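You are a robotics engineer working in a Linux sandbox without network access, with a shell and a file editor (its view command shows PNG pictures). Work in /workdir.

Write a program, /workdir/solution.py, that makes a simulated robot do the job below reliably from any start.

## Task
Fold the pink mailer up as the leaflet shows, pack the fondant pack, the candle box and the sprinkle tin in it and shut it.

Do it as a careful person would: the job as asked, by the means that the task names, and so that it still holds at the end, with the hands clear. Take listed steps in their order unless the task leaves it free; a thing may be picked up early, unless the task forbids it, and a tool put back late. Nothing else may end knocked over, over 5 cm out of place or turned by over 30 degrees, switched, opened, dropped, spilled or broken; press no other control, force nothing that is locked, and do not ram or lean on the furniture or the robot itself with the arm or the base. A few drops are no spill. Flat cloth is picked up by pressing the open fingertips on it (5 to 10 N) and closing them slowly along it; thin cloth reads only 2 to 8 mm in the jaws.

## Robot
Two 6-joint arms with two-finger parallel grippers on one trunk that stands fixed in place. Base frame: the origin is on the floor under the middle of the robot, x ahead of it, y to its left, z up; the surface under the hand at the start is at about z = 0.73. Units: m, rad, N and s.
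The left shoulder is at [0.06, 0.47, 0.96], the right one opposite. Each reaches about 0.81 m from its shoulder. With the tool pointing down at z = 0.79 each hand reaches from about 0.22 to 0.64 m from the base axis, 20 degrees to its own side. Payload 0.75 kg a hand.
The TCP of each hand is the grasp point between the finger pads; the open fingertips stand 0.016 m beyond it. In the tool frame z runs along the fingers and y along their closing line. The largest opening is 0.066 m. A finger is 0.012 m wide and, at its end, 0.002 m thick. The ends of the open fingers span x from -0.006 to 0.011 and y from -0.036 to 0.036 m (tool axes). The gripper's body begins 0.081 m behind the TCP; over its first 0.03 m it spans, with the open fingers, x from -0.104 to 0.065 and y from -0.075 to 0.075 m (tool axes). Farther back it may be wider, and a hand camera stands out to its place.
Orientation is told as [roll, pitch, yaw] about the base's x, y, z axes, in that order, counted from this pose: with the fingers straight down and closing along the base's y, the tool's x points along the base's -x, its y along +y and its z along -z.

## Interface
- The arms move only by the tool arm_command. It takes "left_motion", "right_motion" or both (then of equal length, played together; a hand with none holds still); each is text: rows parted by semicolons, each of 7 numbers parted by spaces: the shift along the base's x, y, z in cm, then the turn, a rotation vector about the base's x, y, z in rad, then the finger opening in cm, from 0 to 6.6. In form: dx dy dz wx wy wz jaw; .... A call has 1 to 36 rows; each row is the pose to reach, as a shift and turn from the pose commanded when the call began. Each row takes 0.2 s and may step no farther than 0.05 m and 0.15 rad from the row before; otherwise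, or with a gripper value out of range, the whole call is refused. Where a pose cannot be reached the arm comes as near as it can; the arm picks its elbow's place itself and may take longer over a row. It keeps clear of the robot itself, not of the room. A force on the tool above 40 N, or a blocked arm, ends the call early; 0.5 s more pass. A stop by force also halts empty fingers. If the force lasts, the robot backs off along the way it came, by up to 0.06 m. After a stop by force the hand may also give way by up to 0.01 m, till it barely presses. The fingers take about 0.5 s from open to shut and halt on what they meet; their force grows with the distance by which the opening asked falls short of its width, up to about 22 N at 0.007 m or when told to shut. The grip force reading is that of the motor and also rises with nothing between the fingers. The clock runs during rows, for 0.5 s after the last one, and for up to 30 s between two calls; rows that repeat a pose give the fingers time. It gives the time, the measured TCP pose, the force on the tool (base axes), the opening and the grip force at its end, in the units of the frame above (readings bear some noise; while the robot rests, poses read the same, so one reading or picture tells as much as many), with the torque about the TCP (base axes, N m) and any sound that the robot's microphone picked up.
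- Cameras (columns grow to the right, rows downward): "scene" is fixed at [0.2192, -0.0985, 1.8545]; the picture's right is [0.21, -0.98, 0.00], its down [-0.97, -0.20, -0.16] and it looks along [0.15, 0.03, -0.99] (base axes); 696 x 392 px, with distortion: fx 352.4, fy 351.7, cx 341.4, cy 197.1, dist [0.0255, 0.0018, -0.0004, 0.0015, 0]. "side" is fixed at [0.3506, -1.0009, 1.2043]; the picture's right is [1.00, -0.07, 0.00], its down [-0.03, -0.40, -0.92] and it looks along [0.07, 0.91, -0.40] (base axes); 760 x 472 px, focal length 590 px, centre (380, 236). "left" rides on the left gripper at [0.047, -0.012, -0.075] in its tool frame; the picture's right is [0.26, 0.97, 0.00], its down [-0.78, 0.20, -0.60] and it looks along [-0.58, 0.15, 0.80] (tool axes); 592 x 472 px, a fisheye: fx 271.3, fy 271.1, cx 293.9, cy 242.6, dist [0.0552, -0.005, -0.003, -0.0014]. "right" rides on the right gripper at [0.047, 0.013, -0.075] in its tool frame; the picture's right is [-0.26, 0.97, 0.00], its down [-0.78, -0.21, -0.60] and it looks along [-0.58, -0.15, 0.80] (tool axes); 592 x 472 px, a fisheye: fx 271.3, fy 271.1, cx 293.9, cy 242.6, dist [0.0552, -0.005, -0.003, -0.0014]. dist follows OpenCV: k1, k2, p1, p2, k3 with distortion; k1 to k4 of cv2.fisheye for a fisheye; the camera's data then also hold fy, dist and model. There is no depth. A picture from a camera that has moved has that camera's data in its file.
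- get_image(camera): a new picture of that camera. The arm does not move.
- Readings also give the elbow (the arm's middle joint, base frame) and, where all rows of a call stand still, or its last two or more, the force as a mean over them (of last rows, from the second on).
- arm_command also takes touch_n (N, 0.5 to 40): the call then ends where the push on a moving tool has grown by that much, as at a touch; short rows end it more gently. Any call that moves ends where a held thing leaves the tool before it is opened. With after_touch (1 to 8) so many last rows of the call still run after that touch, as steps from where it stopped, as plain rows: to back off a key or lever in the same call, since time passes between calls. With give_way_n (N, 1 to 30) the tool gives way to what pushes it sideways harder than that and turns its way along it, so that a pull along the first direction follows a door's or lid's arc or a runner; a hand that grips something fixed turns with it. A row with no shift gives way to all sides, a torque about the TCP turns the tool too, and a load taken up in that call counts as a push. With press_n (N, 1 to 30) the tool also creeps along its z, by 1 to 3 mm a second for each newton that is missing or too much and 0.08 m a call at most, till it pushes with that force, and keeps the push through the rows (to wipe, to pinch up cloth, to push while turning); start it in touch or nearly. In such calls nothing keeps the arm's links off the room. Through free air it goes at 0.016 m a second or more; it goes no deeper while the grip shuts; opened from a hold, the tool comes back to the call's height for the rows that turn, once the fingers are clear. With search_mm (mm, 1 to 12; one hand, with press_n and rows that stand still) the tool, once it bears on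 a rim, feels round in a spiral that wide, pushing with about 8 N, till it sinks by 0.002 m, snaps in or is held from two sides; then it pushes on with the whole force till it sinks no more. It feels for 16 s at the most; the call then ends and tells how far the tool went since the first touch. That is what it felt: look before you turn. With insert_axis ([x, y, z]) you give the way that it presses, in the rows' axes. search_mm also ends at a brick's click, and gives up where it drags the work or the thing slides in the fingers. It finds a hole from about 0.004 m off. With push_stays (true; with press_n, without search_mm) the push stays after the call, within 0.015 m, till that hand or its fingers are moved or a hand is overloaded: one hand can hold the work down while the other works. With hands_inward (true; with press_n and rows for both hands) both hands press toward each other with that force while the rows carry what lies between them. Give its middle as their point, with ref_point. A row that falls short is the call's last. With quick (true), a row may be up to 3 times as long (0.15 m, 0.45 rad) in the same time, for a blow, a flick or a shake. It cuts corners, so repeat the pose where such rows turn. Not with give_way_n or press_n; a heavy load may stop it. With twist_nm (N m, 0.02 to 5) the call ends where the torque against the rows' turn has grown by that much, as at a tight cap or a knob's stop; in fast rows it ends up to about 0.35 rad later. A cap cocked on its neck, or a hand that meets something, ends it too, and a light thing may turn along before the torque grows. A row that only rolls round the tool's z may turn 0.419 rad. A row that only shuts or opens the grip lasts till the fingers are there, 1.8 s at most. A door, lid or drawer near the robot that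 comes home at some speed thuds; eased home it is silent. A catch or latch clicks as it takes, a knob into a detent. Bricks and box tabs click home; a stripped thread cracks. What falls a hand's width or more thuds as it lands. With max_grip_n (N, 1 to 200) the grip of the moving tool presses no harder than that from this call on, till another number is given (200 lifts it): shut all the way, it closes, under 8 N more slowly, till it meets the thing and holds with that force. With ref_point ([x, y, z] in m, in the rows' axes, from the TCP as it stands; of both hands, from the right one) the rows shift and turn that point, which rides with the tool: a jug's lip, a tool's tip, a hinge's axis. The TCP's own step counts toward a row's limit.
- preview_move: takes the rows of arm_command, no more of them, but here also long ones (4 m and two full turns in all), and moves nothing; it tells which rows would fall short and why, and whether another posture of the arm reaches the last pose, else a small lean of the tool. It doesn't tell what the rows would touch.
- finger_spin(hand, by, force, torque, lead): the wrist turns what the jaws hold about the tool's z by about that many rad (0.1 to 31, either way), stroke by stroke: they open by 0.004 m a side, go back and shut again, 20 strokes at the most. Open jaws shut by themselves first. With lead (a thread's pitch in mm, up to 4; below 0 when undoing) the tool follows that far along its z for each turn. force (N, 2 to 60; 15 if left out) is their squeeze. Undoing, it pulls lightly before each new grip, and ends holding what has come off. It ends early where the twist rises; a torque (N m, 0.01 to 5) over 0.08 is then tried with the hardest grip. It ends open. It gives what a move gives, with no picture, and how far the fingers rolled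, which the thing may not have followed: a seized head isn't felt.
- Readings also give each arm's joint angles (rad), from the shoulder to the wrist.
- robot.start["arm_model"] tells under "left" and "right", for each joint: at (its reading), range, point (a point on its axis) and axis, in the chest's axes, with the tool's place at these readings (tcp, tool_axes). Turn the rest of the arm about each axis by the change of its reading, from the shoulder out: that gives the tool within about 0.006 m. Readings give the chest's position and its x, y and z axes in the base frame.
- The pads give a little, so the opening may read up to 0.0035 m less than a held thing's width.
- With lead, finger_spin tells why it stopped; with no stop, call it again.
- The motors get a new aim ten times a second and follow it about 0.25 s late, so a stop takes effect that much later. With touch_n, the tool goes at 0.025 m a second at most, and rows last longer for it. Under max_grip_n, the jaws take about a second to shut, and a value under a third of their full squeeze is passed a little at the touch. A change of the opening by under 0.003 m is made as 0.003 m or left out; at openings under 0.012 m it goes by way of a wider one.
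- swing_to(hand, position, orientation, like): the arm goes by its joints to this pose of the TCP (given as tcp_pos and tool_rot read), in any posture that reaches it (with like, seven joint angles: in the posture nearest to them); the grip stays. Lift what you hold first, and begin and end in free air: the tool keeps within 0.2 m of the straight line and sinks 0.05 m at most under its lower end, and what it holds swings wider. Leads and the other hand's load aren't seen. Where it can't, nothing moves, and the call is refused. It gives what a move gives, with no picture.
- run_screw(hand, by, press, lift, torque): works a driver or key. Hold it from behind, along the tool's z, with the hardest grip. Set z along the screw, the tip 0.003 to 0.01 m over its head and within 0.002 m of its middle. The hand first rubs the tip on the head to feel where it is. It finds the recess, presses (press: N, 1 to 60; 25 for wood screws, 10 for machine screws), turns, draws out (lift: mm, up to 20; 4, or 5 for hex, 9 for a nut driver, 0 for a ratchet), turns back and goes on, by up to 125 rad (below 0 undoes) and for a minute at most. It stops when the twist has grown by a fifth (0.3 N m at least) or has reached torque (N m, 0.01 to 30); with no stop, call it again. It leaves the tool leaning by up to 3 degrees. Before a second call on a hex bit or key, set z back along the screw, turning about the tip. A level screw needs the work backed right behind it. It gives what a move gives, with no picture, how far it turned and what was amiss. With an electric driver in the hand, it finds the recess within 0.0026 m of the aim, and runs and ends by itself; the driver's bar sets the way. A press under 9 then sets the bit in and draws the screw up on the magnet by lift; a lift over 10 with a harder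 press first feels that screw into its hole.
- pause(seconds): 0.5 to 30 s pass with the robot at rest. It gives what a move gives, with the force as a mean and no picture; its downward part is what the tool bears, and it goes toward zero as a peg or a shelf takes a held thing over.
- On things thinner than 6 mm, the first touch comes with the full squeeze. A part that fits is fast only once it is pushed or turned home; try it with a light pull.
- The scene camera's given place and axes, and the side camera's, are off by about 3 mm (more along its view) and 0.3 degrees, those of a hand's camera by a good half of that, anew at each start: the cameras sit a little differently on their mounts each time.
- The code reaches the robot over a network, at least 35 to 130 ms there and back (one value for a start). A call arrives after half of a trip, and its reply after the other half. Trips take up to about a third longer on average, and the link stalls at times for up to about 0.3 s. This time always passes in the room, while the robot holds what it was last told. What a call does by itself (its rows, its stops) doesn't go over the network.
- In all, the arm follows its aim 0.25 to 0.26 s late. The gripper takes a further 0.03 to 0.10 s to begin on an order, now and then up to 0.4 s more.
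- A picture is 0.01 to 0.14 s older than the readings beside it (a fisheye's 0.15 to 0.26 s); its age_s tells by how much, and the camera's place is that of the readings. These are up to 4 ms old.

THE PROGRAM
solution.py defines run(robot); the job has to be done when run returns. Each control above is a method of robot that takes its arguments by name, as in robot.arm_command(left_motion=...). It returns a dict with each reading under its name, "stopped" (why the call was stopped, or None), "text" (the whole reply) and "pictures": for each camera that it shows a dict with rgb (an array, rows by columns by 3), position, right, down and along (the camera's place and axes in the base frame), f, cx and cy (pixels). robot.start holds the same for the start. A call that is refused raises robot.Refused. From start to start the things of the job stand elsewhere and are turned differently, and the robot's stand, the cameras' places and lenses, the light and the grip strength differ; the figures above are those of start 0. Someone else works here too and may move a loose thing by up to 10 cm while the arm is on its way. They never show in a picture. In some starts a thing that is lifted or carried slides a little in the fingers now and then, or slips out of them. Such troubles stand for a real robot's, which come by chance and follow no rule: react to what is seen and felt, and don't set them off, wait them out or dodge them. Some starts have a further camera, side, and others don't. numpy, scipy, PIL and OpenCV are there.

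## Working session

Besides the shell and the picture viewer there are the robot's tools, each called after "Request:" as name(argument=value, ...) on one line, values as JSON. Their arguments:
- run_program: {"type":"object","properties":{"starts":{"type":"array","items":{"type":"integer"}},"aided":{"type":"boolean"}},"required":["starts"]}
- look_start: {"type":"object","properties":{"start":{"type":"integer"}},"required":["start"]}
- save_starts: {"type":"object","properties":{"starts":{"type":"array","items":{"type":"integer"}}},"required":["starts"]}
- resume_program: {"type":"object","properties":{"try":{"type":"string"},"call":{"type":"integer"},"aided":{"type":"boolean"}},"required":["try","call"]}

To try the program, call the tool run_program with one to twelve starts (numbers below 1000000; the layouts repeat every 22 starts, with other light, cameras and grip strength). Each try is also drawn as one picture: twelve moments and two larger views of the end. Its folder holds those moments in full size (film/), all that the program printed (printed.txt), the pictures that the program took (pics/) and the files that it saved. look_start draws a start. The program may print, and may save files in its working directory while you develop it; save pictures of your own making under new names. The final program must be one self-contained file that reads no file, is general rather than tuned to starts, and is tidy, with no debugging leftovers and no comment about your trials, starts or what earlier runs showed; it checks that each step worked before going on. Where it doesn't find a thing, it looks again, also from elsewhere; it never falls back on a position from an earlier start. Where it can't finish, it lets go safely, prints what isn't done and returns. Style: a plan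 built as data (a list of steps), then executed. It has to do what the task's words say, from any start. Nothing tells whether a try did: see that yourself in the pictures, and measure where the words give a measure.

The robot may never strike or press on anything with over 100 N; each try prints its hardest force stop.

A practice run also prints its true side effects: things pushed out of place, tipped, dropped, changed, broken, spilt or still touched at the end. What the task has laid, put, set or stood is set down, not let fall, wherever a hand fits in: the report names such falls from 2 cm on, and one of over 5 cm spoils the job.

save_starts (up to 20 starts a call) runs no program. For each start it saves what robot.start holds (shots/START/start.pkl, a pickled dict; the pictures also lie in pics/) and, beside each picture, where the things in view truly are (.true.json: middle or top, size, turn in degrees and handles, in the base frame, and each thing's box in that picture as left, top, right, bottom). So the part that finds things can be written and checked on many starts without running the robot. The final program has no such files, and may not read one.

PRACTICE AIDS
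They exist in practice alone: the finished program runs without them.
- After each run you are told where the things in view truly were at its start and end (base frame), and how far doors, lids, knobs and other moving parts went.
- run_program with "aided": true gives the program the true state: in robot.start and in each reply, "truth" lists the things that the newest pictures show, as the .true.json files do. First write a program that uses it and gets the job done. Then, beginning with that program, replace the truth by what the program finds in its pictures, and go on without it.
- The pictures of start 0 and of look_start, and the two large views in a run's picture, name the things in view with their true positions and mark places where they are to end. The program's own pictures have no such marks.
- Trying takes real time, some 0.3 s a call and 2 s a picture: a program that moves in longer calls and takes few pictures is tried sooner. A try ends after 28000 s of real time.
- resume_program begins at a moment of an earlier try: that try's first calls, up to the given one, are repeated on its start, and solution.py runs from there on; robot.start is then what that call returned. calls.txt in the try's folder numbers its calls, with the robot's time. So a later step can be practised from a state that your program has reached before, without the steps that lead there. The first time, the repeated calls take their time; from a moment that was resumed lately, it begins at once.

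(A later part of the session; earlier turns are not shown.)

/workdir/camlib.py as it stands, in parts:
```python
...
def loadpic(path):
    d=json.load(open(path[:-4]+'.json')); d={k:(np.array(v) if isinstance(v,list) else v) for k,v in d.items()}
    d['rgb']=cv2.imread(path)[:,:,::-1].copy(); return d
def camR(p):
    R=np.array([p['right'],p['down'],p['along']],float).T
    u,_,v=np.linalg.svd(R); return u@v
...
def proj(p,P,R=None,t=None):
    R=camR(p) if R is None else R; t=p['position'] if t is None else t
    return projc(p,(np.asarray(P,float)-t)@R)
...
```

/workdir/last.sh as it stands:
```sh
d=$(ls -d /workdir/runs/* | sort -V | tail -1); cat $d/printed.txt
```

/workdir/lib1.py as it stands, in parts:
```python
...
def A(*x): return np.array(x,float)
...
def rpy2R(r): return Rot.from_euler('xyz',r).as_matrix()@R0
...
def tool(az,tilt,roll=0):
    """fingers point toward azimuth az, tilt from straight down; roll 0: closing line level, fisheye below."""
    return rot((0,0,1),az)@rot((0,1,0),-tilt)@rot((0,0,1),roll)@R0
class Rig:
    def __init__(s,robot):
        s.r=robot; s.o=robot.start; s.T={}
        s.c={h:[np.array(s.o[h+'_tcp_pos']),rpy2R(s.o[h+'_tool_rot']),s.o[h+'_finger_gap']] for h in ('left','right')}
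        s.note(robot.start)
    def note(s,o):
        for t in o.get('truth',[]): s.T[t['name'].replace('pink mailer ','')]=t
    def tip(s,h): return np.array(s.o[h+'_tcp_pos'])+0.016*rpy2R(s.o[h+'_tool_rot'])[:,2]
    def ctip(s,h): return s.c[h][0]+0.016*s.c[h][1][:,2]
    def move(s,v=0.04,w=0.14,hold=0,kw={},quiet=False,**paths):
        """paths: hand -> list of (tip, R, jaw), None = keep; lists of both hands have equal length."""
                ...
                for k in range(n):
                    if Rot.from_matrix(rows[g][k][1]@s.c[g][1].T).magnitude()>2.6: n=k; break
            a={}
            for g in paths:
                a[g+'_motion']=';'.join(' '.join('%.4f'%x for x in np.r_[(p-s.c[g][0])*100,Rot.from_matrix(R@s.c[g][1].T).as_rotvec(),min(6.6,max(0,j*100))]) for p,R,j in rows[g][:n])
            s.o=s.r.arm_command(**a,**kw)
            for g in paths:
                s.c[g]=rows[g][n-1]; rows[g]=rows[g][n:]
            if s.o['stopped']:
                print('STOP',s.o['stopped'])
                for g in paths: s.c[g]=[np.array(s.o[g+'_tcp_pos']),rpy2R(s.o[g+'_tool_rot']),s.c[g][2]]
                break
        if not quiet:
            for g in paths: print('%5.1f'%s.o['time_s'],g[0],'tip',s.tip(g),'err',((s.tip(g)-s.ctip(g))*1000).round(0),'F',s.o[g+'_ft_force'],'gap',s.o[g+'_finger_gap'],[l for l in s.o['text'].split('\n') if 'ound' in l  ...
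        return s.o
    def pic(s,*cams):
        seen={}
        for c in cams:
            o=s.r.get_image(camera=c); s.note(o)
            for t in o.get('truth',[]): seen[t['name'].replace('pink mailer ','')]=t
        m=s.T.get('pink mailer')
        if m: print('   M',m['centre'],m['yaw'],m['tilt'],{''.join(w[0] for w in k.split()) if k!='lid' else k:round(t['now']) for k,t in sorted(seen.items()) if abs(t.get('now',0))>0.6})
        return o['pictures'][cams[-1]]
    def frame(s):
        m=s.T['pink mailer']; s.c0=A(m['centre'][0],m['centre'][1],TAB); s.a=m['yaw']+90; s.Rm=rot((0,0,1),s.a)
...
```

View /workdir/v/a.png

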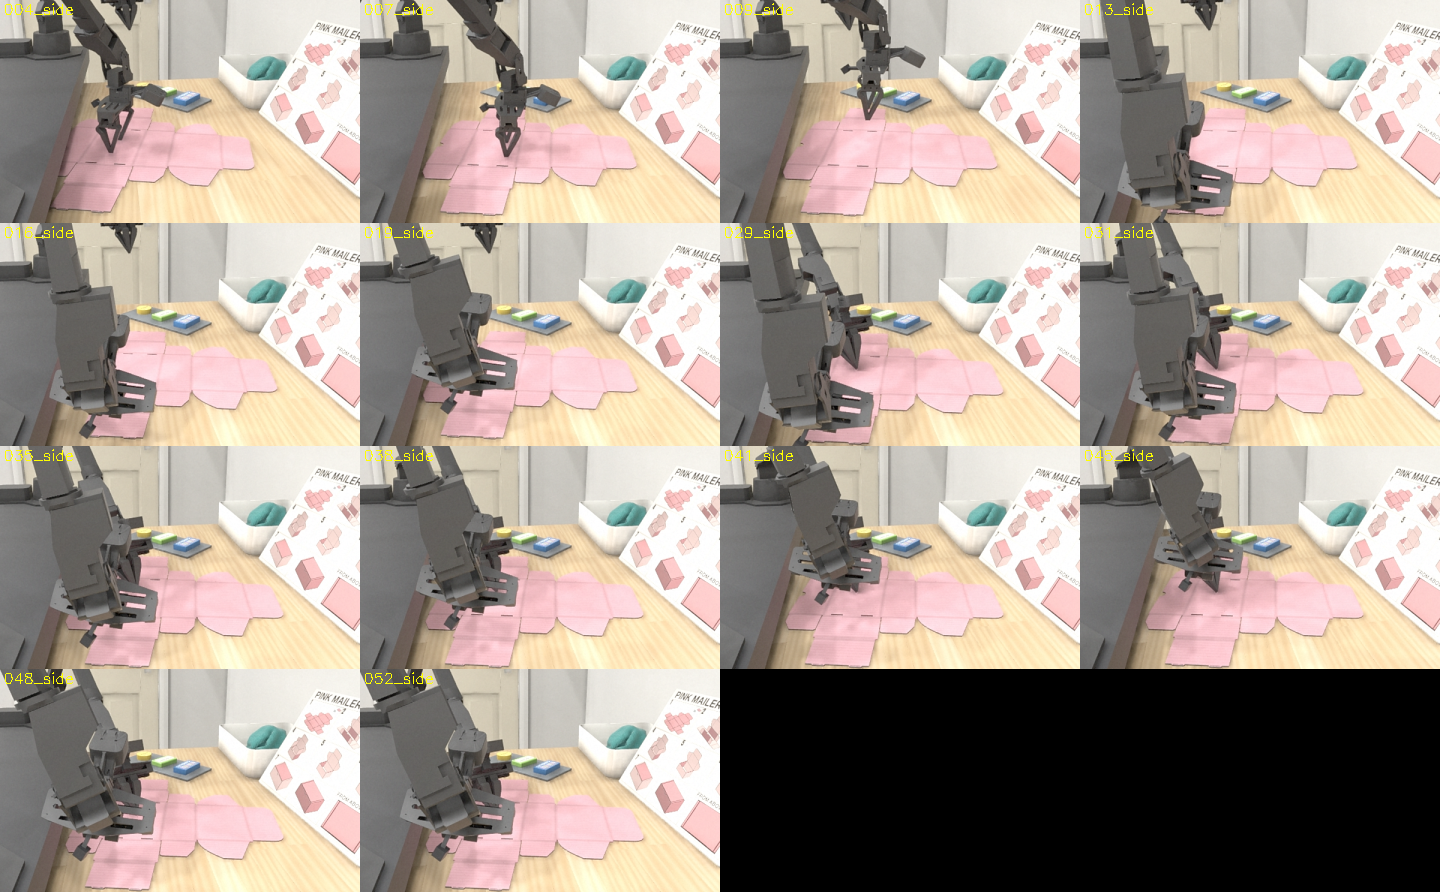

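```bash
cd /workdir
cat > model.py <<'E'
import numpy as np, cv2, math
from scipy.spatial.transform import Rotation as Rot
HALF=0.0014
def _arc(cu,cv,r,a0,a1,n=4): return [(cu+r*math.cos(a),cv+r*math.sin(a)) for a in np.radians(np.linspace(a0,a1,n+1))]
def _panels():
    P={'base':(None,(0,0),(0,1),[(-.059,-.093),(.059,-.093),(.059,.093),(-.059,.093)]),
       'front':('base',(-.059,0),(0,1),[(-.059,-.09),(-.059,.09),(-.132,.09)]+_arc(-.132,0,.0105,90,-90)+[(-.132,-.09)]),
       'back':('base',(.059,0),(0,-1),[(.059,-.09),(.132,-.09),(.132,.09),(.059,.09)]),
       'lid':('back',(.132,0),(0,-1),[(.132,-.082),(.2467,-.082),(.2467,.082),(.132,.082)]),
       'tuck':('lid',(.2467,0),(0,-1),[(.2467,-.078)]+_arc(.292,-.056,.022,-90,0)+_arc(.292,.056,.022,0,90)+[(.2467,.078)])}
    ear=[(.0625,.09),(.0625,.141),(.066,.145),(.114,.145),(.128,.12),(.1305,.09)]
    wing=[(.135,.082),(.139,.102),(.148,.117),(.162,.131),(.183,.146),(.218,.146),(.24,.082)]
    for n,s in (('L',1),('R',-1)):
        m=lambda q,k=1:[(k*u,s*v) for u,v in q]
        P['fear'+n]=('front',(0,s*.09),(s,0),m(ear,-1))
        P['bear'+n]=('back',(0,s*.09),(s,0),m(ear))
        P['wing'+n]=('lid',(0,s*.082),(s,0),m(wing))
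        P['outer'+n]=('base',(0,s*.093),(s,0),m([(-.0598,.093),(.0598,.093),(.0598,.1663),(-.0598,.1663)]))
        P['top'+n]=('outer'+n,(0,s*.1663),(s,0),m([(-.0565,.1663),(.0565,.1663),(.0565,.173),(-.0565,.173)]))
        P['inner'+n]=('top'+n,(0,s*.173),(s,0),m([(-.0565,.173),(.0565,.173),(.054,.2445),(-.054,.2445)]))
    return P
PANELS=_panels()
E
cat > fit0.py <<'E'
from camlib import *
from model import *
from scipy.optimize import least_squares
from scipy.ndimage import map_coordinates as mc
def flat_outline(step=0.004):
    res=0.0005; im=np.zeros((1200,1200),np.uint8)
    for n,(_,_,_,poly) in PANELS.items():
        q=np.array(poly)/res+[400,600]; cv2.fillPoly(im,[np.round(q*16).astype(np.int32)],1,shift=4)
    P=[];N=[]
    for n,(_,_,_,poly) in PANELS.items():
        q=np.array(poly); s=np.sign(np.sum(q[:,0]*np.roll(q[:,1],-1)-q[:,1]*np.roll(q[:,0],-1)))
        for a,b in zip(q,np.roll(q,-1,0)):
            L=np.linalg.norm(b-a); k=max(1,int(L/step)); nn=s*np.array([b[1]-a[1],a[0]-b[0]])/L
            for t in (np.arange(k)+.5)/k:
                p=a+(b-a)*t; ok=all(im[tuple(np.round((p+nn*d)/res+[400,600]).astype(int)[::-1])]==0 for d in (0.002,0.005,0.008))
                if ok: P.append(p); N.append(nn)
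    return np.array(P),np.array(N)
OP,ON=flat_outline()
def pinkness(rgb):
    f=cv2.GaussianBlur(rgb.astype(np.float32),(0,0),0.7)+4; s=f.sum(2)
    return (f[...,0]+f[...,2]-2*f[...,1])/s, s/3
def fitcam(p,c,a,show=None):
    pk,br=pinkness(p['rgb']); Rm=Rot.from_euler('z',a).as_matrix()
    W=np.c_[OP,np.zeros(len(OP))]@Rm.T+[c[0],c[1],0.7329]; Wn=np.c_[ON,np.zeros(len(OP))]@Rm.T
    R0=camR(p); t0=p['position']; x=np.zeros(6)
    pr=lambda x,W: proj(p,W,Rot.from_rotvec(x[3:]).as_matrix()@R0,t0+x[:3])
    for rng in (30,20,12,8,5,4,3):
        q=pr(x,W); n=pr(x,W+Wn*1e-3)-q; t=pr(x,W+np.cross([0,0,1],Wn)*1e-3)-q; t/=np.linalg.norm(t,axis=1)[:,None]
        n=n-t*(n*t).sum(1)[:,None]; n/=np.linalg.norm(n,axis=1)[:,None]
        d=np.arange(-rng-2,rng+2.1,0.5); S=q[:,None]+d[None,:,None]*n[:,None]
        v=mc(pk,[S[...,1],S[...,0]],order=1,cval=np.nan); b=mc(br,[S[...,1],S[...,0]],order=1,cval=0)
        g=v[:,:-8]-v[:,8:]; g[np.isnan(g)|(b[:,:-8]<55)|(b[:,8:]<55)]=0
        g2=v[:,3:-5]-v[:,5:-3]; g=np.where(g>0.05,g+np.nan_to_num(g2),0)
        i=g.argmax(1); ok=g.max(1)>0.05; tg=q+d[i+4][:,None]*n
        f=lambda x: np.r_[((pr(x,W[ok])-tg[ok])*n[ok]).sum(1),x[:3]/0.02,x[3:]/0.1]
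        x=least_squares(f,x,loss='cauchy',f_scale=rng/4).x
    r=f(x)[:-6]
    R=Rot.from_rotvec(x[3:]).as_matrix()@R0; t=t0+x[:3]
    if show:
        im=cv2.resize(p['rgb'][:,:,::-1],None,fx=2,fy=2)
        for k in pr(x,W): cv2.circle(im,tuple(np.round(k*2+.5).astype(int)),1,(0,255,0),-1)
        cv2.imwrite(show,im)
    return x,R,t,ok.sum(),np.median(abs(r))
if __name__=='__main__':
    import glob
    np.set_printoptions(precision=1,suppress=True)
    RC={'left':np.array([[.26,.97,0],[-.78,.2,-.6],[-.58,.15,.8]]).T,'right':np.array([[-.26,.97,0],[-.78,-.21,-.6],[-.58,-.15,.8]]).T}
    def rep(f,c,a):
        p=loadpic(f); x,R,t,n,r=fitcam(p,c,a,'v/a.png'); h='right' if 'right' in f else 'left'
        tipc=RC[h].T@(np.array([0,0,.016])-[0.047,0.013 if h=='right' else -0.012,-0.075])
        print(f[-30:],n,'%.2f'%r,'cam d',x[:3]*1000,'rot',np.degrees(x[3:]),'tip d',((t+R@tipc)-(p['position']+camR(p)@tipc))*1000)
    for f in sorted(glob.glob('runs/004_start0/pics/0[12]*right.png'))[1:]+sorted(glob.glob('runs/003_start0/pics/01[57]*right.png')): rep(f,(0.299,-0.285),np.radians(-4.85))
    for f in sorted(glob.glob('runs/005_start2/pics/*right.png'))[4:]: rep(f,(0.329,-0.1175),np.radians(-11.6))
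E
python3 fit0.py
```

```text
/004_start0/pics/017_right.png 303 0.02 cam d [ 3.8 -7.3  4.6] rot [2.9 2.7 1.3] tip d [-0.8 -2.5  4.7]
/004_start0/pics/019_right.png 292 0.05 cam d [ 4.2 -7.1  5.6] rot [3.  2.7 1.1] tip d [-0.4 -2.1  5.8]
/004_start0/pics/021_right.png 199 0.07 cam d [ 4.1 -2.9  4.2] rot [2.6 2.6 0.1] tip d [-0.6  1.7  3.5]
/004_start0/pics/024_right.png 246 0.05 cam d [ 5.9 -8.   3.8] rot [1.  3.  0.9] tip d [ 0.8 -6.1  3.2]
/004_start0/pics/026_right.png 264 0.03 cam d [ 5.6 -9.1  4.2] rot [1.7 3.1 1.4] tip d [ 0.4 -6.   3.6]
/004_start0/pics/028_right.png 209 0.04 cam d [ 2.7 -4.   3.7] rot [2.8 2.3 0.5] tip d [-1.2  1.1  3.1]
/003_start0/pics/015_right.png 315 0.02 cam d [ 4.2 -6.6  4.4] rot [2.6 2.9 1.4] tip d [-0.7 -2.1  4.2]
/003_start0/pics/017_right.png 221 0.05 cam d [ 4.5 -5.3  4.6] rot [2.1 2.8 0.5] tip d [-0.4 -1.7  4.4]
/005_start2/pics/036_right.png 289 0.47 cam d [2.8 1.1 4. ] rot [ 2.4  2.5 -3.5] tip d [7.1 0.4 6.6]
/005_start2/pics/039_right.png 287 0.07 cam d [2.3 0.  5. ] rot [ 2.4  2.7 -3.2] tip d [ 6.1 -0.5  7.4]
/005_start2/pics/042_right.png 264 0.02 cam d [ 2.3 -1.   4.6] rot [ 2.5  2.8 -2.9] tip d [ 5.6 -1.3  7.1]
/005_start2/pics/046_right.png 247 0.03 cam d [ 1.4 -0.4  4.2] rot [ 2.4  3.  -2.8] tip d [ 4.4 -0.7  6.4]
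/005_start2/pics/049_right.png 306 0.02 cam d [3.5 4.8 5.2] rot [ 2.5  2.6 -3.2] tip d [7.5 4.3 7.7]
/005_start2/pics/053_right.png 311 0.06 cam d [2.  2.7 5.4] rot [ 2.5  2.6 -3. ] tip d [5.6 2.3 7.9]
```

View /workdir/v/a.png

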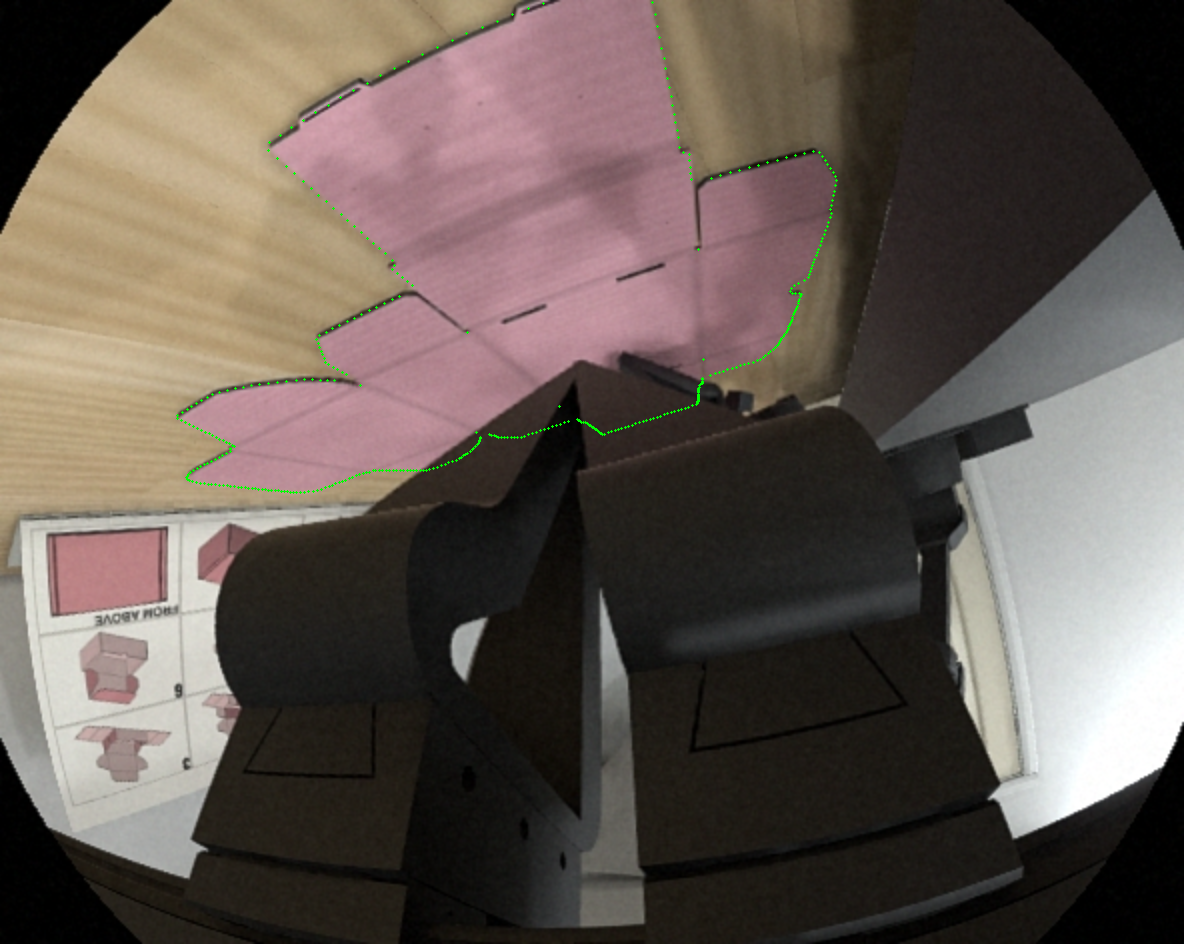

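```bash
cd /workdir; python3 - <<'E'
s=open('lib1.py').read()
s=s.replace("class Rig:","LOG=open('log.txt','w')\ndef log(*a): print(*a,file=LOG,flush=True)\nclass Rig:").replace("print('","log('")
s=s.replace("            if s.o['stopped']:\n","            if s.o['stopped'] or 'out of reach' in s.o['text']:\n")
open('lib1.py','w').write(s)
E
cat > last.sh <<'E'
d=$(ls -d /workdir/runs/* | sort -V | tail -1); cat $d/log.txt $d/printed.txt
E
cat lib1.py > solution.py; cat >> solution.py <<'E'
def run(robot):
    g=Rig(robot); g.pic('side'); g.frame()
    g.move(left=[(A(0.33,0.15,0.95),tool(-60,20),0)],right=[(g.P(0,0,0.1),tool(g.a,0),0.066)])
    g.move(right=[(g.P(0,0,0.015),)]); g.move(right=[(g.P(0,0,-0.012),)],v=0.008); 
    g.move(right=[(A(0.41,-0.14,TAB-0.012),tool(-25,0))],v=0.015,w=0.05); g.pic('side')
    g.move(right=[(A(0.41,-0.14,TAB+0.1),)]); g.pic('side'); g.frame()
    # scoop at right inner wall, free blank; lower finger of the open hand
    R=tool(g.a+90,55,-90); y=R[:,1]*np.sign(R[2,1])*0.034
    F=lambda *q: g.P(*q)+y
    g.move(right=[(F(0,-0.27,0.08),R,0.066)]); g.move(right=[(F(0,-0.27,0.02),)])
    g.move(right=[(F(0,-0.27,-0.01),)],v=0.01); g.pic('side','right')
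    g.move(right=[(F(0,-0.225,-0.01),)],v=0.008); g.pic('side','right')
    g.move(right=[(F(0,-0.21,0.03),)],v=0.008); g.pic('side','right')
    g.move(right=[(F(0,-0.27,0.05),)]); g.pic('side');g.frame()
    # pin with left
    g.move(left=[(g.P(0,0.03,0.1),tool(-59,40),0)]); g.move(left=[(g.P(0,0.03,0.015),)]); g.move(left=[(g.P(0,0.03,-0.012),)],v=0.008)
    g.move(right=[(F(0,-0.27,0.02),)]); g.move(right=[(F(0,-0.27,-0.01),)],v=0.01); g.pic('side','right')
    g.move(right=[(F(0,-0.225,-0.01),)],v=0.005); g.pic('side','right')
    g.move(right=[(F(0,-0.22,0.02),)],v=0.005); g.pic('side','right')
    g.move(right=[(F(0,-0.19,0.03),)],v=0.01); g.pic('side','right')
    g.move(right=[(F(0,-0.15,0.04),)],v=0.01); g.pic('side','right')
    g.move(right=[(F(0,-0.27,0.03),)],v=0.02); g.pic('side','right')
    robot.pause(seconds=10); g.pic('side','right')
E
```

```text
(no output)
```

Request:
run_program(starts=[15], aided=true)

```text
start 15: the program ran to its end; ended at 44 s after 46 calls; force stops 2, the hardest at 54 N; side effects: kit box is still touched; picture: runs/006_start15/film.png
truly, at the start (base frame, m): pink mailer middle [0.419, -0.211, 0.731], turned -110.0 degrees; fondant pack middle [0.554, 0.167, 0.746], turned 11.0 degrees; pink mailer inside top [0.423, -0.212, 0.733], turned -110.0 degrees; candle box middle [0.53, 0.253, 0.746], turned 20.0 degrees; sprinkle tin middle [0.579, 0.08, 0.746], turned 16.0 degrees; goods board middle [0.554, 0.167, 0.734], turned 16.0 degrees; pink mailer left inner wall middle [0.489, -0.014, 0.731], turned to 0.0 degrees (shut 90.0, open 0.0); pink mailer front wall middle [0.329, -0.179, 0.731], turned to 0.0 degrees (shut 90.0, open 0.0); pink mailer left wall top middle [0.476,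 -0.051, 0.731], turned to 0.0 degrees (shut 90.0, open 0.0); pink mailer left front ear middle [0.369, -0.07, 0.731], turned to -0.0 degrees (shut 90.0, open 0.0); pink mailer right front ear middle [0.291, -0.289, 0.731], turned to -0.0 degrees (shut 90.0, open 0.0); pink mailer left outer wall middle [0.462, -0.089, 0.731], turned to -0.0 degrees (shut 90.0, open 0.0); pink mailer right outer wall middle [0.375, -0.334, 0.731], turned to -0.0 degrees (shut 90.0, open 0.0); pink mailer back wall middle [0.509, -0.243, 0.731], turned to -0.0 degrees (shut 90.0, open 0.0); pink mailer right wall top middle [0.362, -0.371, 0.731], turned to 0.0 degrees (shut 90.0, open 0.0); pink mailer left back ear middle [0.547, -0.133, 0.731], turned to 0.0 degrees (shut 90.0, open 0.0)
truly, at the end (base frame, m): pink mailer middle [0.438, -0.171, 0.731], turned -115.0 degrees; fondant pack middle [0.574, 0.191, 0.746], turned 21.0 degrees; pink mailer inside top [0.441, -0.173, 0.733], turned -115.0 degrees; candle box middle [0.535, 0.272, 0.746], turned 30.0 degrees; sprinkle tin middle [0.613, 0.11, 0.746], turned 26.0 degrees; pink mailer right inner wall middle [0.351, -0.361, 0.732], turned to 0.0 degrees (shut 90.0, open 0.0); pink mailer left outer wall middle [0.492, -0.053, 0.732], turned to 0.0 degrees (shut 90.0, open 0.0); pink mailer front wall middle [0.351, -0.132, 0.732], turned to 0.0 degrees (shut 90.0, open 0.0); pink mailer right wall top middle [0.367, -0.326, 0.732], turned to 0.0 degrees (shut 90.0, open 0.0); pink mailer left front ear middle [0.401, -0.026, 0.732], turned to 0.0 degrees (shut 90.0, open 0.0); pink mailer back wall middle [0.525, -0.211, 0.732], turned to 0.0 degrees (shut 90.0, open 0.0); pink mailer left wall top middle [0.509, -0.017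, 0.732], turned to -0.0 degrees (shut 90.0, open 0.0); pink mailer left back ear middle [0.572, -0.105, 0.732], turned to 0.1 degrees (shut 90.0, open 0.0); pink mailer right outer wall middle [0.384, -0.29, 0.731], turned to -0.0 degrees (shut 90.0, open 0.0); pink mailer left inner wall middle [0.525, 0.019, 0.732], turned to 0.0 degrees (shut 90.0, open 0.0); pink mailer right front ear middle [0.304, -0.238, 0.732], turned to 0.0 degrees (shut 90.0, open 0.0)
truly, parts that move: pink mailer left inner wall turns from 90 (shut) to 0 (open) degrees: 0 at the start, 0 to 0 on the way, 0 at the end; pink mailer front wall turns from 90 (shut) to 0 (open) degrees: 0 at the start, 0 to 0.1 on the way, 0 at the end; pink mailer left wall top turns from 90 (shut) to 0 (open) degrees: 0 at the start, 0 to 0 on the way, -0 at the end; pink mailer left front ear turns from 90 (shut) to 0 (open) degrees: -0 at the start, -0 to -0 on the way, 0 at the end; pink mailer right front ear turns from 90 (shut) to 0 (open) degrees: -0 at the start, -0 to -0 on the way, 0 at the end; pink mailer left outer wall turns from 90 (shut) to 0 (open) degrees: -0 at the start, -0 to -0 on the way, 0 at the end; pink mailer right outer wall turns from 90 (shut) to 0 (open) degrees: -0 at the start, -0 to -0 on the way, -0 at the end; pink mailer back wall turns from 90 (shut) to 0 (open) degrees: -0 at the start, -0 to -0 on the way, 0 at the end
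```

```bash
cd /workdir; sh last.sh; python3 mont.py right 4 0.65
```

```text
   M [0.419, -0.211, 0.731] -110.0 0 {}
  2.4 l tip [0.3304 0.1503 0.9488] err [ 0.  0. -1.] F [6.5, -8.0, 0.3] gap 0.0 
  2.4 r tip [ 0.4187 -0.2112  0.8332] err [-0. -0.  3.] F [-2.4, -1.0, 2.1] gap 0.066 
  3.5 r tip [ 0.4184 -0.2125  0.7495] err [-1. -2.  5.] F [1.0, 1.9, 4.0] gap 0.066 
  4.9 r tip [ 0.4199 -0.2112  0.7353] err [ 1. -0. 17.] F [-10.7, -7.9, 25.0] gap 0.0647 
  6.4 r tip [ 0.4295 -0.1561  0.7355] err [ 19. -16.  18.] F [-4.1, -12.9, 19.5] gap 0.0647 
   M [0.43, -0.166, 0.731] -114.0 0 {}
  7.7 r tip [ 0.4039 -0.1449  0.8169] err [ -6.  -5. -13.] F [0.1, 1.2, -4.6] gap 0.066 
   M [0.426, -0.165, 0.732] -114.0 0 {}
  9.7 r tip [ 0.326  -0.3942  0.8438] err [ 2. -0.  6.] F [1.3, -0.5, 3.2] gap 0.066 
 10.7 r tip [ 0.3212 -0.3907  0.7849] err [-3.  3.  7.] F [-3.1, 1.3, 5.6] gap 0.066 
 11.8 r tip [ 0.3204 -0.3916  0.7566] err [-4.  2.  9.] F [-4.3, -0.4, 12.6] gap 0.0651 
   M [0.426, -0.165, 0.732] -114.0 0 {}
STOP stopped in row 4 (right hand): the force on the tool passed its limit at 46 N (the readings are from after the stop); the commanded pose is now the measured one
 13.2 r tip [ 0.3273 -0.3895  0.7572] err [0. 0. 0.] F [4.1, 0.6, 0.2] gap 0.066 
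   M [0.426, -0.165, 0.732] -114.0 0 {}
 15.5 r tip [ 0.3453 -0.3396  0.7844] err [-3. -1. -3.] F [0.2, -1.3, -8.3] gap 0.066 
   M [0.426, -0.165, 0.732] -114.0 0 {}
 16.6 r tip [ 0.3233 -0.395   0.8059] err [-1. -1. -2.] F [4.1, -1.4, -8.2] gap 0.066 
   M [0.426, -0.165, 0.732] -114.0 0 {}
 19.1 l tip [ 0.4377 -0.1319  0.8222] err [-1.  6. -8.] F [-10.2, 17.6, 2.3] gap 0.0 
 20.2 l tip [ 0.4396 -0.132   0.7397] err [ 1.  6. -5.] F [-10.1, 15.4, 6.4] gap 0.0 
 21.6 l tip [ 0.4457 -0.1417  0.7398] err [ 8. -4. 22.] F [-7.3, 12.6, 17.0] gap 0.0 
 22.3 r tip [ 0.3196 -0.3933  0.7809] err [-4.  0.  3.] F [-1.6, 2.2, 5.4] gap 0.066 
 23.5 r tip [ 0.3217 -0.3968  0.7557] err [-2. -3.  8.] F [-11.0, -10.3, 28.2] gap 0.0638 
   M [0.434, -0.176, 0.731] -114.0 0 {}
STOP stopped in row 3 (right hand): the force on the tool passed its limit at 54 N (the readings are from after the stop); the commanded pose is now the measured one
 24.7 r tip [ 0.3221 -0.3964  0.7568] err [0. 0. 0.] F [-1.1, -0.1, 2.4] gap 0.0656 
   M [0.434, -0.176, 0.731] -114.0 0 {}
 27.8 r tip [ 0.3419 -0.3495  0.7738] err [-3. -1. -4.] F [0.0, -0.9, -9.3] gap 0.066 
   M [0.438, -0.171, 0.731] -115.0 0 {}
 29.3 r tip [ 0.352  -0.3226  0.7822] err [-5. -2. -6.] F [-2.9, -1.0, -7.3] gap 0.066 
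   M [0.438, -0.171, 0.731] -115.0 0 {}
 31.0 r tip [ 0.3671 -0.2865  0.7899] err [-6. -2. -8.] F [-2.3, -2.2, -6.9] gap 0.066 
   M [0.438, -0.171, 0.731] -115.0 0 {}
 33.1 r tip [ 0.327  -0.3942  0.7875] err [ 3. -0. -0.] F [3.3, -0.5, 4.0] gap 0.066 
   M [0.438, -0.171, 0.731] -115.0 0 {}
   M [0.438, -0.171, 0.731] -115.0 0 {}
/workdir/runs/006_start15 (921, 1540, 3)
```

View /workdir/v/a.png

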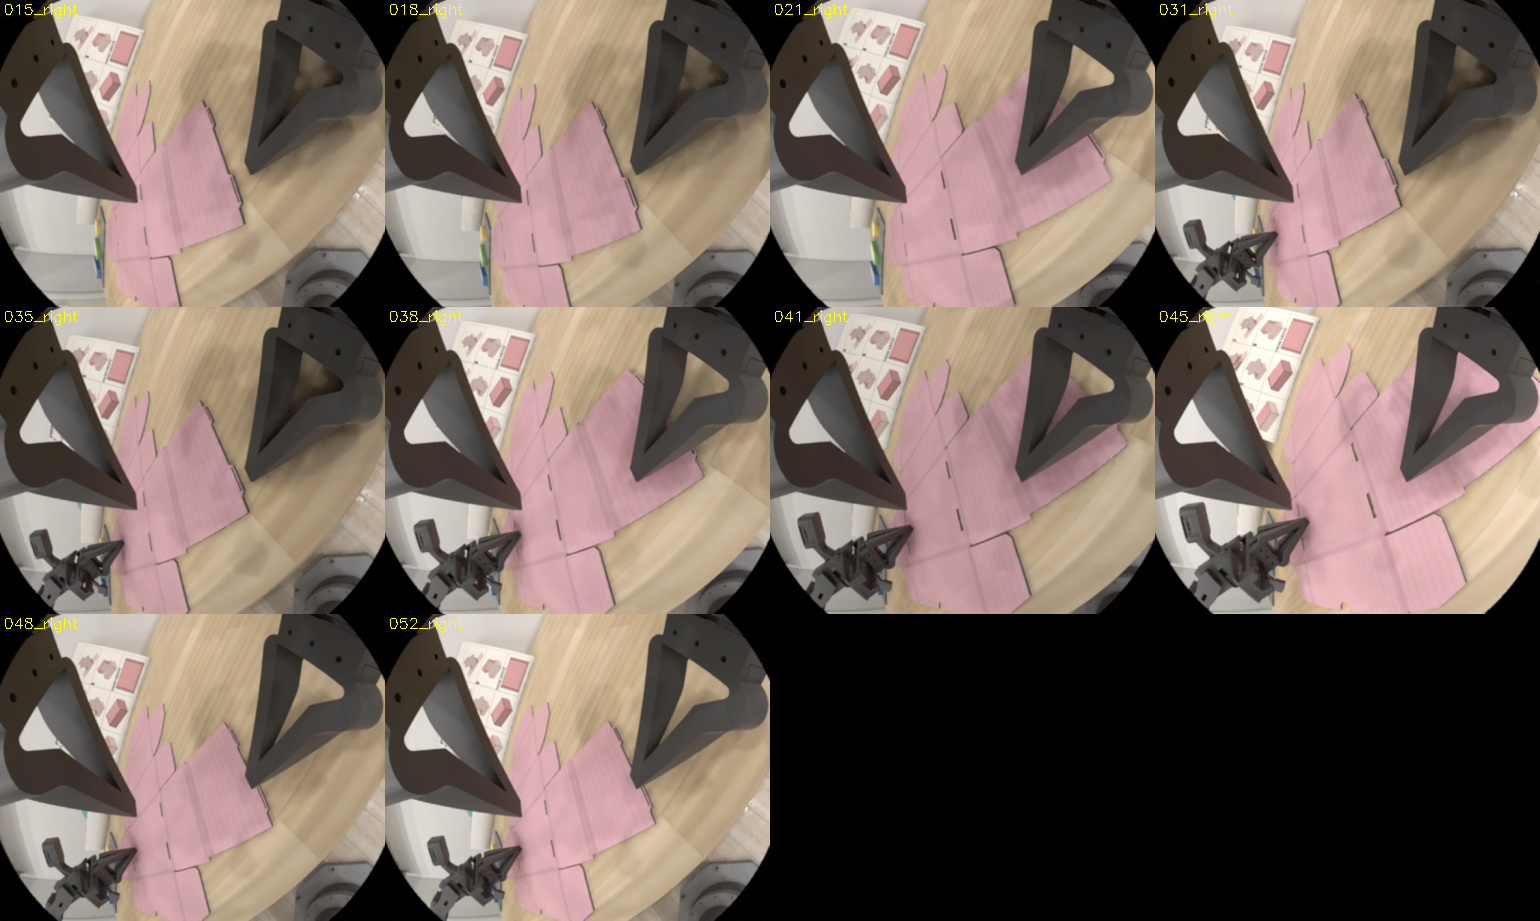

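```bash
cd /workdir
cat > build0.sh <<'E'
( cat camlib.py model.py; sed -e '/^from camlib/d' -e '/^from model/d' -e '/^if __name__/,$d' fit0.py; cat lib1.py; cat $1 ) > solution.py
E
cat >> lib1.py <<'E'
    def cal(s,h):
        """offset true tip - read tip from the flat blank"""
        p=s.pic(h); s.frame(); x,R,t,n,r=fitcam(p,s.c0,s.a*D)
        tip=s.tip(h); d=t+R@camR(p).T@(tip-p['position'])-tip
        log('   cal',h,n,(d*1000).round(1),(x[3:]/D).round(1),'true tip uvw',(s.Rm.T@(tip+d-s.c0)*1000).round(1)); return d,R@camR(p).T
    def press(s,h,d,n,f=2,**kw):
        """straight shift d over n rows with press_n"""
        t=';'.join('%.3f %.3f %.3f 0 0 0 %.2f'%(*(np.array(d)*100*k/n),s.c[h][2]*100) for k in range(1,n+1))
        s.o=s.r.arm_command(**{h+'_motion':t},press_n=f,**kw)
        s.c[h][0]=s.c[h][0]+d; z=np.array(kw.get('insert_axis',s.c[h][1][:,2])); s.c[h][0]=s.c[h][0]+z*(z@(np.array(s.o[h+'_tcp_pos'])-s.c[h][0]))
        log('%5.1f'%s.o['time_s'],h[0],'press tip',s.tip(h),'F',s.o[h+'_ft_force'],s.o['stopped'],[l for l in s.o['text'].split('\n') if not l.startswith(('left','right','chest','time'))])
        if s.o['stopped']: s.c[h]=[np.array(s.o[h+'_tcp_pos']),rpy2R(s.o[h+'_tool_rot']),s.c[h][2]]
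E
cat > e.py <<'E'
def run(robot):
    g=Rig(robot); g.pic('side'); g.frame()
    g.move(right=[(g.P(0,-0.27,0.1),tool(g.a+90,0,-90),0.066)])
    g.move(left=[(g.P(0,0.07,0.1),tool(-59,45),0)]); g.move(left=[(g.P(0,0.07,0.015),)]); g.move(left=[(g.P(0,0.07,-0.008),)],v=0.008)
    for tilt in (10,30,50):
        log('TILT',tilt)
        R=tool(g.a+90,tilt,-90); y=R[:,1]*np.sign(R[2,1])*0.034
        g.move(right=[(g.P(0,-0.26,0.05)+y,R,0.066)],quiet=True); g.move(right=[(g.P(0,-0.26,0.015)+y,)])
        d,dR=g.cal('right'); y=dR@y
        g.move(right=[(g.ctip('right')+g.P(0,-0.255,0.004)+y-g.tip('right')-d,)],v=0.005); g.cal('right')
        g.press('right',A(0,0,0),6,2,insert_axis=[0,0,-1]); g.cal('right')
        g.press('right',g.Rm@A(0,0.02,0),12,2,insert_axis=[0,0,-1]); g.cal('right'); g.pic('side')
        g.move(right=[(g.ctip('right')+g.Rm@A(0,0.004,0.025),)],v=0.004); g.pic('side','right')
        g.move(right=[(g.P(0,-0.28,0.03)+y,)],quiet=True); g.pic('side')
E
sh build0.sh e.py
```

```text
(no output)
```

Request:
run_program(starts=[15], aided=true)

```text
start 15: the program ran to its end; ended at 44 s after 50 calls; force stops 0; side effects: kit box is still touched; picture: runs/007_start15/film.png
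truly, at the start (base frame, m): pink mailer middle [0.419, -0.211, 0.731], turned -110.0 degrees; fondant pack middle [0.554, 0.167, 0.746], turned 11.0 degrees; pink mailer inside top [0.423, -0.212, 0.733], turned -110.0 degrees; candle box middle [0.53, 0.253, 0.746], turned 20.0 degrees; sprinkle tin middle [0.579, 0.08, 0.746], turned 16.0 degrees; goods board middle [0.554, 0.167, 0.734], turned 16.0 degrees; pink mailer left inner wall middle [0.489, -0.014, 0.731], turned to 0.0 degrees (shut 90.0, open 0.0); pink mailer front wall middle [0.329, -0.179, 0.731], turned to 0.0 degrees (shut 90.0, open 0.0); pink mailer left wall top middle [0.476, -0.051, 0.731], turned to 0.0 degrees (shut 90.0, open 0.0); pink mailer left front ear middle [0.369, -0.07, 0.731], turned to -0.0 degrees (shut 90.0, open 0.0); pink mailer right front ear middle [0.291, -0.289, 0.731], turned to -0.0 degrees (shut 90.0, open 0.0); pink mailer left outer wall middle [0.462, -0.089, 0.731], turned to -0.0 degrees (shut 90.0, open 0.0); pink mailer right outer wall middle [0.375, -0.334, 0.731], turned to -0.0 degrees (shut 90.0, open 0.0); pink mailer back wall middle [0.509, -0.243, 0.731], turned to -0.0 degrees (shut 90.0, open 0.0); pink mailer right wall top middle [0.362, -0.371, 0.731], turned to 0.0 degrees (shut 90.0, open 0.0); pink mailer left back ear middle [0.547, -0.133, 0.731], turned to 0.0 degrees (shut 90.0, open 0.0)
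truly, at the end (base frame, m): pink mailer middle [0.427, -0.222, 0.732], turned -110.0 degrees; fondant pack middle [0.554, 0.167, 0.746], turned 11.0 degrees; pink mailer inside top [0.431, -0.223, 0.733], turned -110.0 degrees; candle box middle [0.53, 0.253, 0.746], turned 20.0 degrees; sprinkle tin middle [0.579, 0.08, 0.746], turned 16.0 degrees; pink mailer left outer wall middle [0.471, -0.099, 0.732], turned to 0.0 degrees (shut 90.0, open 0.0); pink mailer left wall top middle [0.484, -0.062, 0.732], turned to -0.0 degrees (shut 90.0, open 0.0); pink mailer right inner wall middle [0.356, -0.419, 0.732], turned to 0.8 degrees (shut 90.0, open 0.0); pink mailer left front ear middle [0.378, -0.08, 0.732], turned to 0.0 degrees (shut 90.0, open 0.0); pink mailer left back ear middle [0.555, -0.144, 0.732], turned to 0.0 degrees (shut 90.0, open 0.0); pink mailer right wall top middle [0.37, -0.382, 0.732], turned to 0.7 degrees (shut 90.0, open 0.0); pink mailer left inner wall middle [0.497, -0.025, 0.732], turned to -0.0 degrees (shut 90.0, open 0.0); pink mailer front wall middle [0.337, -0.19, 0.732], turned to 0.0 degrees (shut 90.0, open 0.0); pink mailer back wall middle [0.517, -0.254, 0.732], turned to -0.0 degrees (shut 90.0, open 0.0); pink mailer right outer wall middle [0.383, -0.344, 0.732], turned to -0.0 degrees (shut 90.0, open 0.0); pink mailer right front ear middle [0.299, -0.3, 0.732], turned to 0.0 degrees (shut 90.0, open 0.0)
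truly, parts that move: pink mailer left inner wall turns from 90 (shut) to 0 (open) degrees: 0 at the start, 0 to 0 on the way, -0 at the end; pink mailer front wall turns from 90 (shut) to 0 (open) degrees: 0 at the start, 0 to 0 on the way, 0 at the end; pink mailer left wall top turns from 90 (shut) to 0 (open) degrees: 0 at the start, 0 to 0 on the way, -0 at the end; pink mailer left front ear turns from 90 (shut) to 0 (open) degrees: -0 at the start, -0 to -0 on the way, 0 at the end; pink mailer right front ear turns from 90 (shut) to 0 (open) degrees: -0 at the start, -0 to -0 on the way, 0 at the end; pink mailer left outer wall turns from 90 (shut) to 0 (open) degrees: -0 at the start, -0 to -0 on the way, 0 at the end; pink mailer right outer wall turns from 90 (shut) to 0 (open) degrees: -0 at the start, -0 to 2 on the way, -0 at the end; pink mailer back wall turns from 90 (shut) to 0 (open) degrees: -0 at the start, -0 to -0 on the way, -0 at the end
```

```bash
cd /workdir; sh last.sh; I=2,3,4,7,8,9,12,13,14 I=2,3,6,7,10,11 python3 mont.py right 3 0.85
```

```text
   M [0.419, -0.211, 0.731] -110.0 0 {}
  2.6 r tip [ 0.3282 -0.4645  0.8361] err [2. 0. 6.] F [0.4, 1.1, 3.5] gap 0.066 
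  5.2 l tip [ 0.4428 -0.1383  0.8206] err [-0.  7. -9.] F [-10.0, 15.1, 3.1] gap 0.0 
  6.4 l tip [ 0.4435 -0.1388  0.7409] err [ 1.  6. -4.] F [-9.4, 14.2, 7.4] gap 0.0 
  7.5 l tip [ 0.4485 -0.1468  0.7408] err [ 6. -2. 19.] F [-9.1, 14.0, 15.4] gap 0.0 
TILT 10
  9.3 r tip [ 0.3416 -0.4244  0.7588] err [ 0. -1.  8.] F [1.3, -1.1, 3.9] gap 0.066 
   M [0.425, -0.221, 0.732] -110.0 0 {}
   cal right 178 [-1.7  2.7  3.8] [-2.1  0.4  5.6] true tip uvw [ -11.3 -217.7   32.5]
 11.2 r tip [ 0.3416 -0.4275  0.736 ] err [-6.  3.  9.] F [-11.0, -0.3, 22.6] gap 0.066 
   M [0.425, -0.221, 0.732] -110.0 0 {}
   cal right 157 [-2.1  4.2 -2.3] [-1.5  0.3  5.7] true tip uvw [ -11.2 -219.3    3.7]
 13.1 r press tip [ 0.3424 -0.429   0.7362] F [-2.3, 0.0, 3.4] None []
   M [0.425, -0.222, 0.732] -110.0 0 {}
   cal right 154 [-2.5  3.5 -2.6] [-1.6  0.4  5.7] true tip uvw [ -10.4 -220.3    3.6]
 16.1 r press tip [ 0.3476 -0.4204  0.7362] F [-9.2, -7.8, 5.4] None []
   M [0.426, -0.222, 0.732] -110.0 0 {}
   cal right 154 [-0.6  3.9 -3.2] [-2.4  0.1  5.3] true tip uvw [  -7.7 -209.8    3. ]
   M [0.426, -0.222, 0.732] -110.0 0 {}
 18.4 r tip [ 0.3462 -0.4164  0.7557] err [-10.  -9.  -5.] F [-2.4, -7.0, -7.5] gap 0.066 
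   M [0.425, -0.221, 0.731] -110.0 0 {'riw': 6, 'row': 2, 'rwt': 6}
   M [0.426, -0.221, 0.732] -110.0 0 {}
TILT 30
 21.5 r tip [ 0.3462 -0.437   0.7671] err [-1.  2.  5.] F [1.8, 0.9, 4.2] gap 0.066 
   M [0.426, -0.221, 0.732] -110.0 0 {}
   cal right 264 [-4.9  9.9  2.4] [-1.4 -0.   6.1] true tip uvw [  -9.1 -222.7   39.5]
 23.2 r tip [ 0.3468 -0.4398  0.7488] err [-5.  3.  6.] F [-9.4, -0.2, 18.8] gap 0.0651 
   M [0.426, -0.221, 0.732] -110.0 0 {}
   cal right 252 [-5.4 10.2 -3.3] [-1.1  0.1  5.7] true tip uvw [  -8.1 -225.    15.5]
 25.1 r press tip [ 0.3469 -0.4394  0.749 ] F [-2.9, -0.2, 6.3] None []
   M [0.426, -0.221, 0.732] -110.0 0 {}
   cal right 253 [-5.  10.8 -3.4] [-1.   0.1  5.6] true tip uvw [  -8.  -223.9   15.6]
 28.2 r press tip [ 0.353  -0.4301  0.7488] F [-8.4, -7.3, 12.7] None []
   M [0.426, -0.222, 0.732] -110.0 0 {}
   cal right 246 [-5.9 10.5 -3.6] [-1.1  0.1  5.4] true tip uvw [  -6.6 -212.7   15.2]
   M [0.426, -0.222, 0.732] -110.0 0 {}
 30.4 r tip [ 0.3548 -0.4272  0.768 ] err [-5. -7. -6.] F [-1.6, -7.4, -5.8] gap 0.066 
   M [0.427, -0.222, 0.731] -110.0 0 {'riw': 6, 'row': 2, 'rwt': 6}
   M [0.427, -0.222, 0.732] -110.0 0 {}
TILT 50
 33.5 r tip [ 0.34   -0.4409  0.773 ] err [-5.  5.  2.] F [-2.7, 2.8, 4.9] gap 0.066 
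   M [0.427, -0.222, 0.732] -110.0 0 {}
   cal right 333 [-8.6 14.7  4.4] [-0.8 -0.3  5.6] true tip uvw [ -20.  -224.6   47.4]
 35.4 r tip [ 0.3523 -0.4533  0.7574] err [-6.  6.  4.] F [-9.5, 3.1, 16.6] gap 0.0647 
   M [0.427, -0.222, 0.732] -110.0 0 {}
   cal right 297 [-8.4 16.4 -2.3] [-0.6 -0.2  5.2] true tip uvw [  -4.6 -230.3   25.1]
 37.3 r press tip [ 0.3523 -0.4532  0.7576] F [-5.5, 2.7, 9.2] None []
   M [0.427, -0.222, 0.732] -110.0 0 {}
   cal right 300 [-8.3 16.5 -2.3] [-0.4 -0.1  5.2] true tip uvw [  -4.5 -230.1   25.2]
 40.4 r press tip [ 0.362  -0.4444  0.7578] F [-1.2, -4.8, 2.0] None []
   M [0.427, -0.222, 0.732] -110.0 0 {}
   cal right 281 [-8.6 16.1 -2.7] [-0.5 -0.2  5.3] true tip uvw [   1.5 -219.1   25.1]
   M [0.427, -0.222, 0.732] -110.0 0 {}
 42.6 r tip [ 0.3644 -0.4367  0.7786] err [-2.  0. -4.] F [2.5, -2.1, -7.5] gap 0.066 
   M [0.427, -0.222, 0.732] -110.0 0 {'riw': 1, 'rwt': 1}
   M [0.427, -0.222, 0.732] -110.0 0 {'riw': 1, 'rwt': 1}
/workdir/runs/007_start15 (802, 1509, 3)
```

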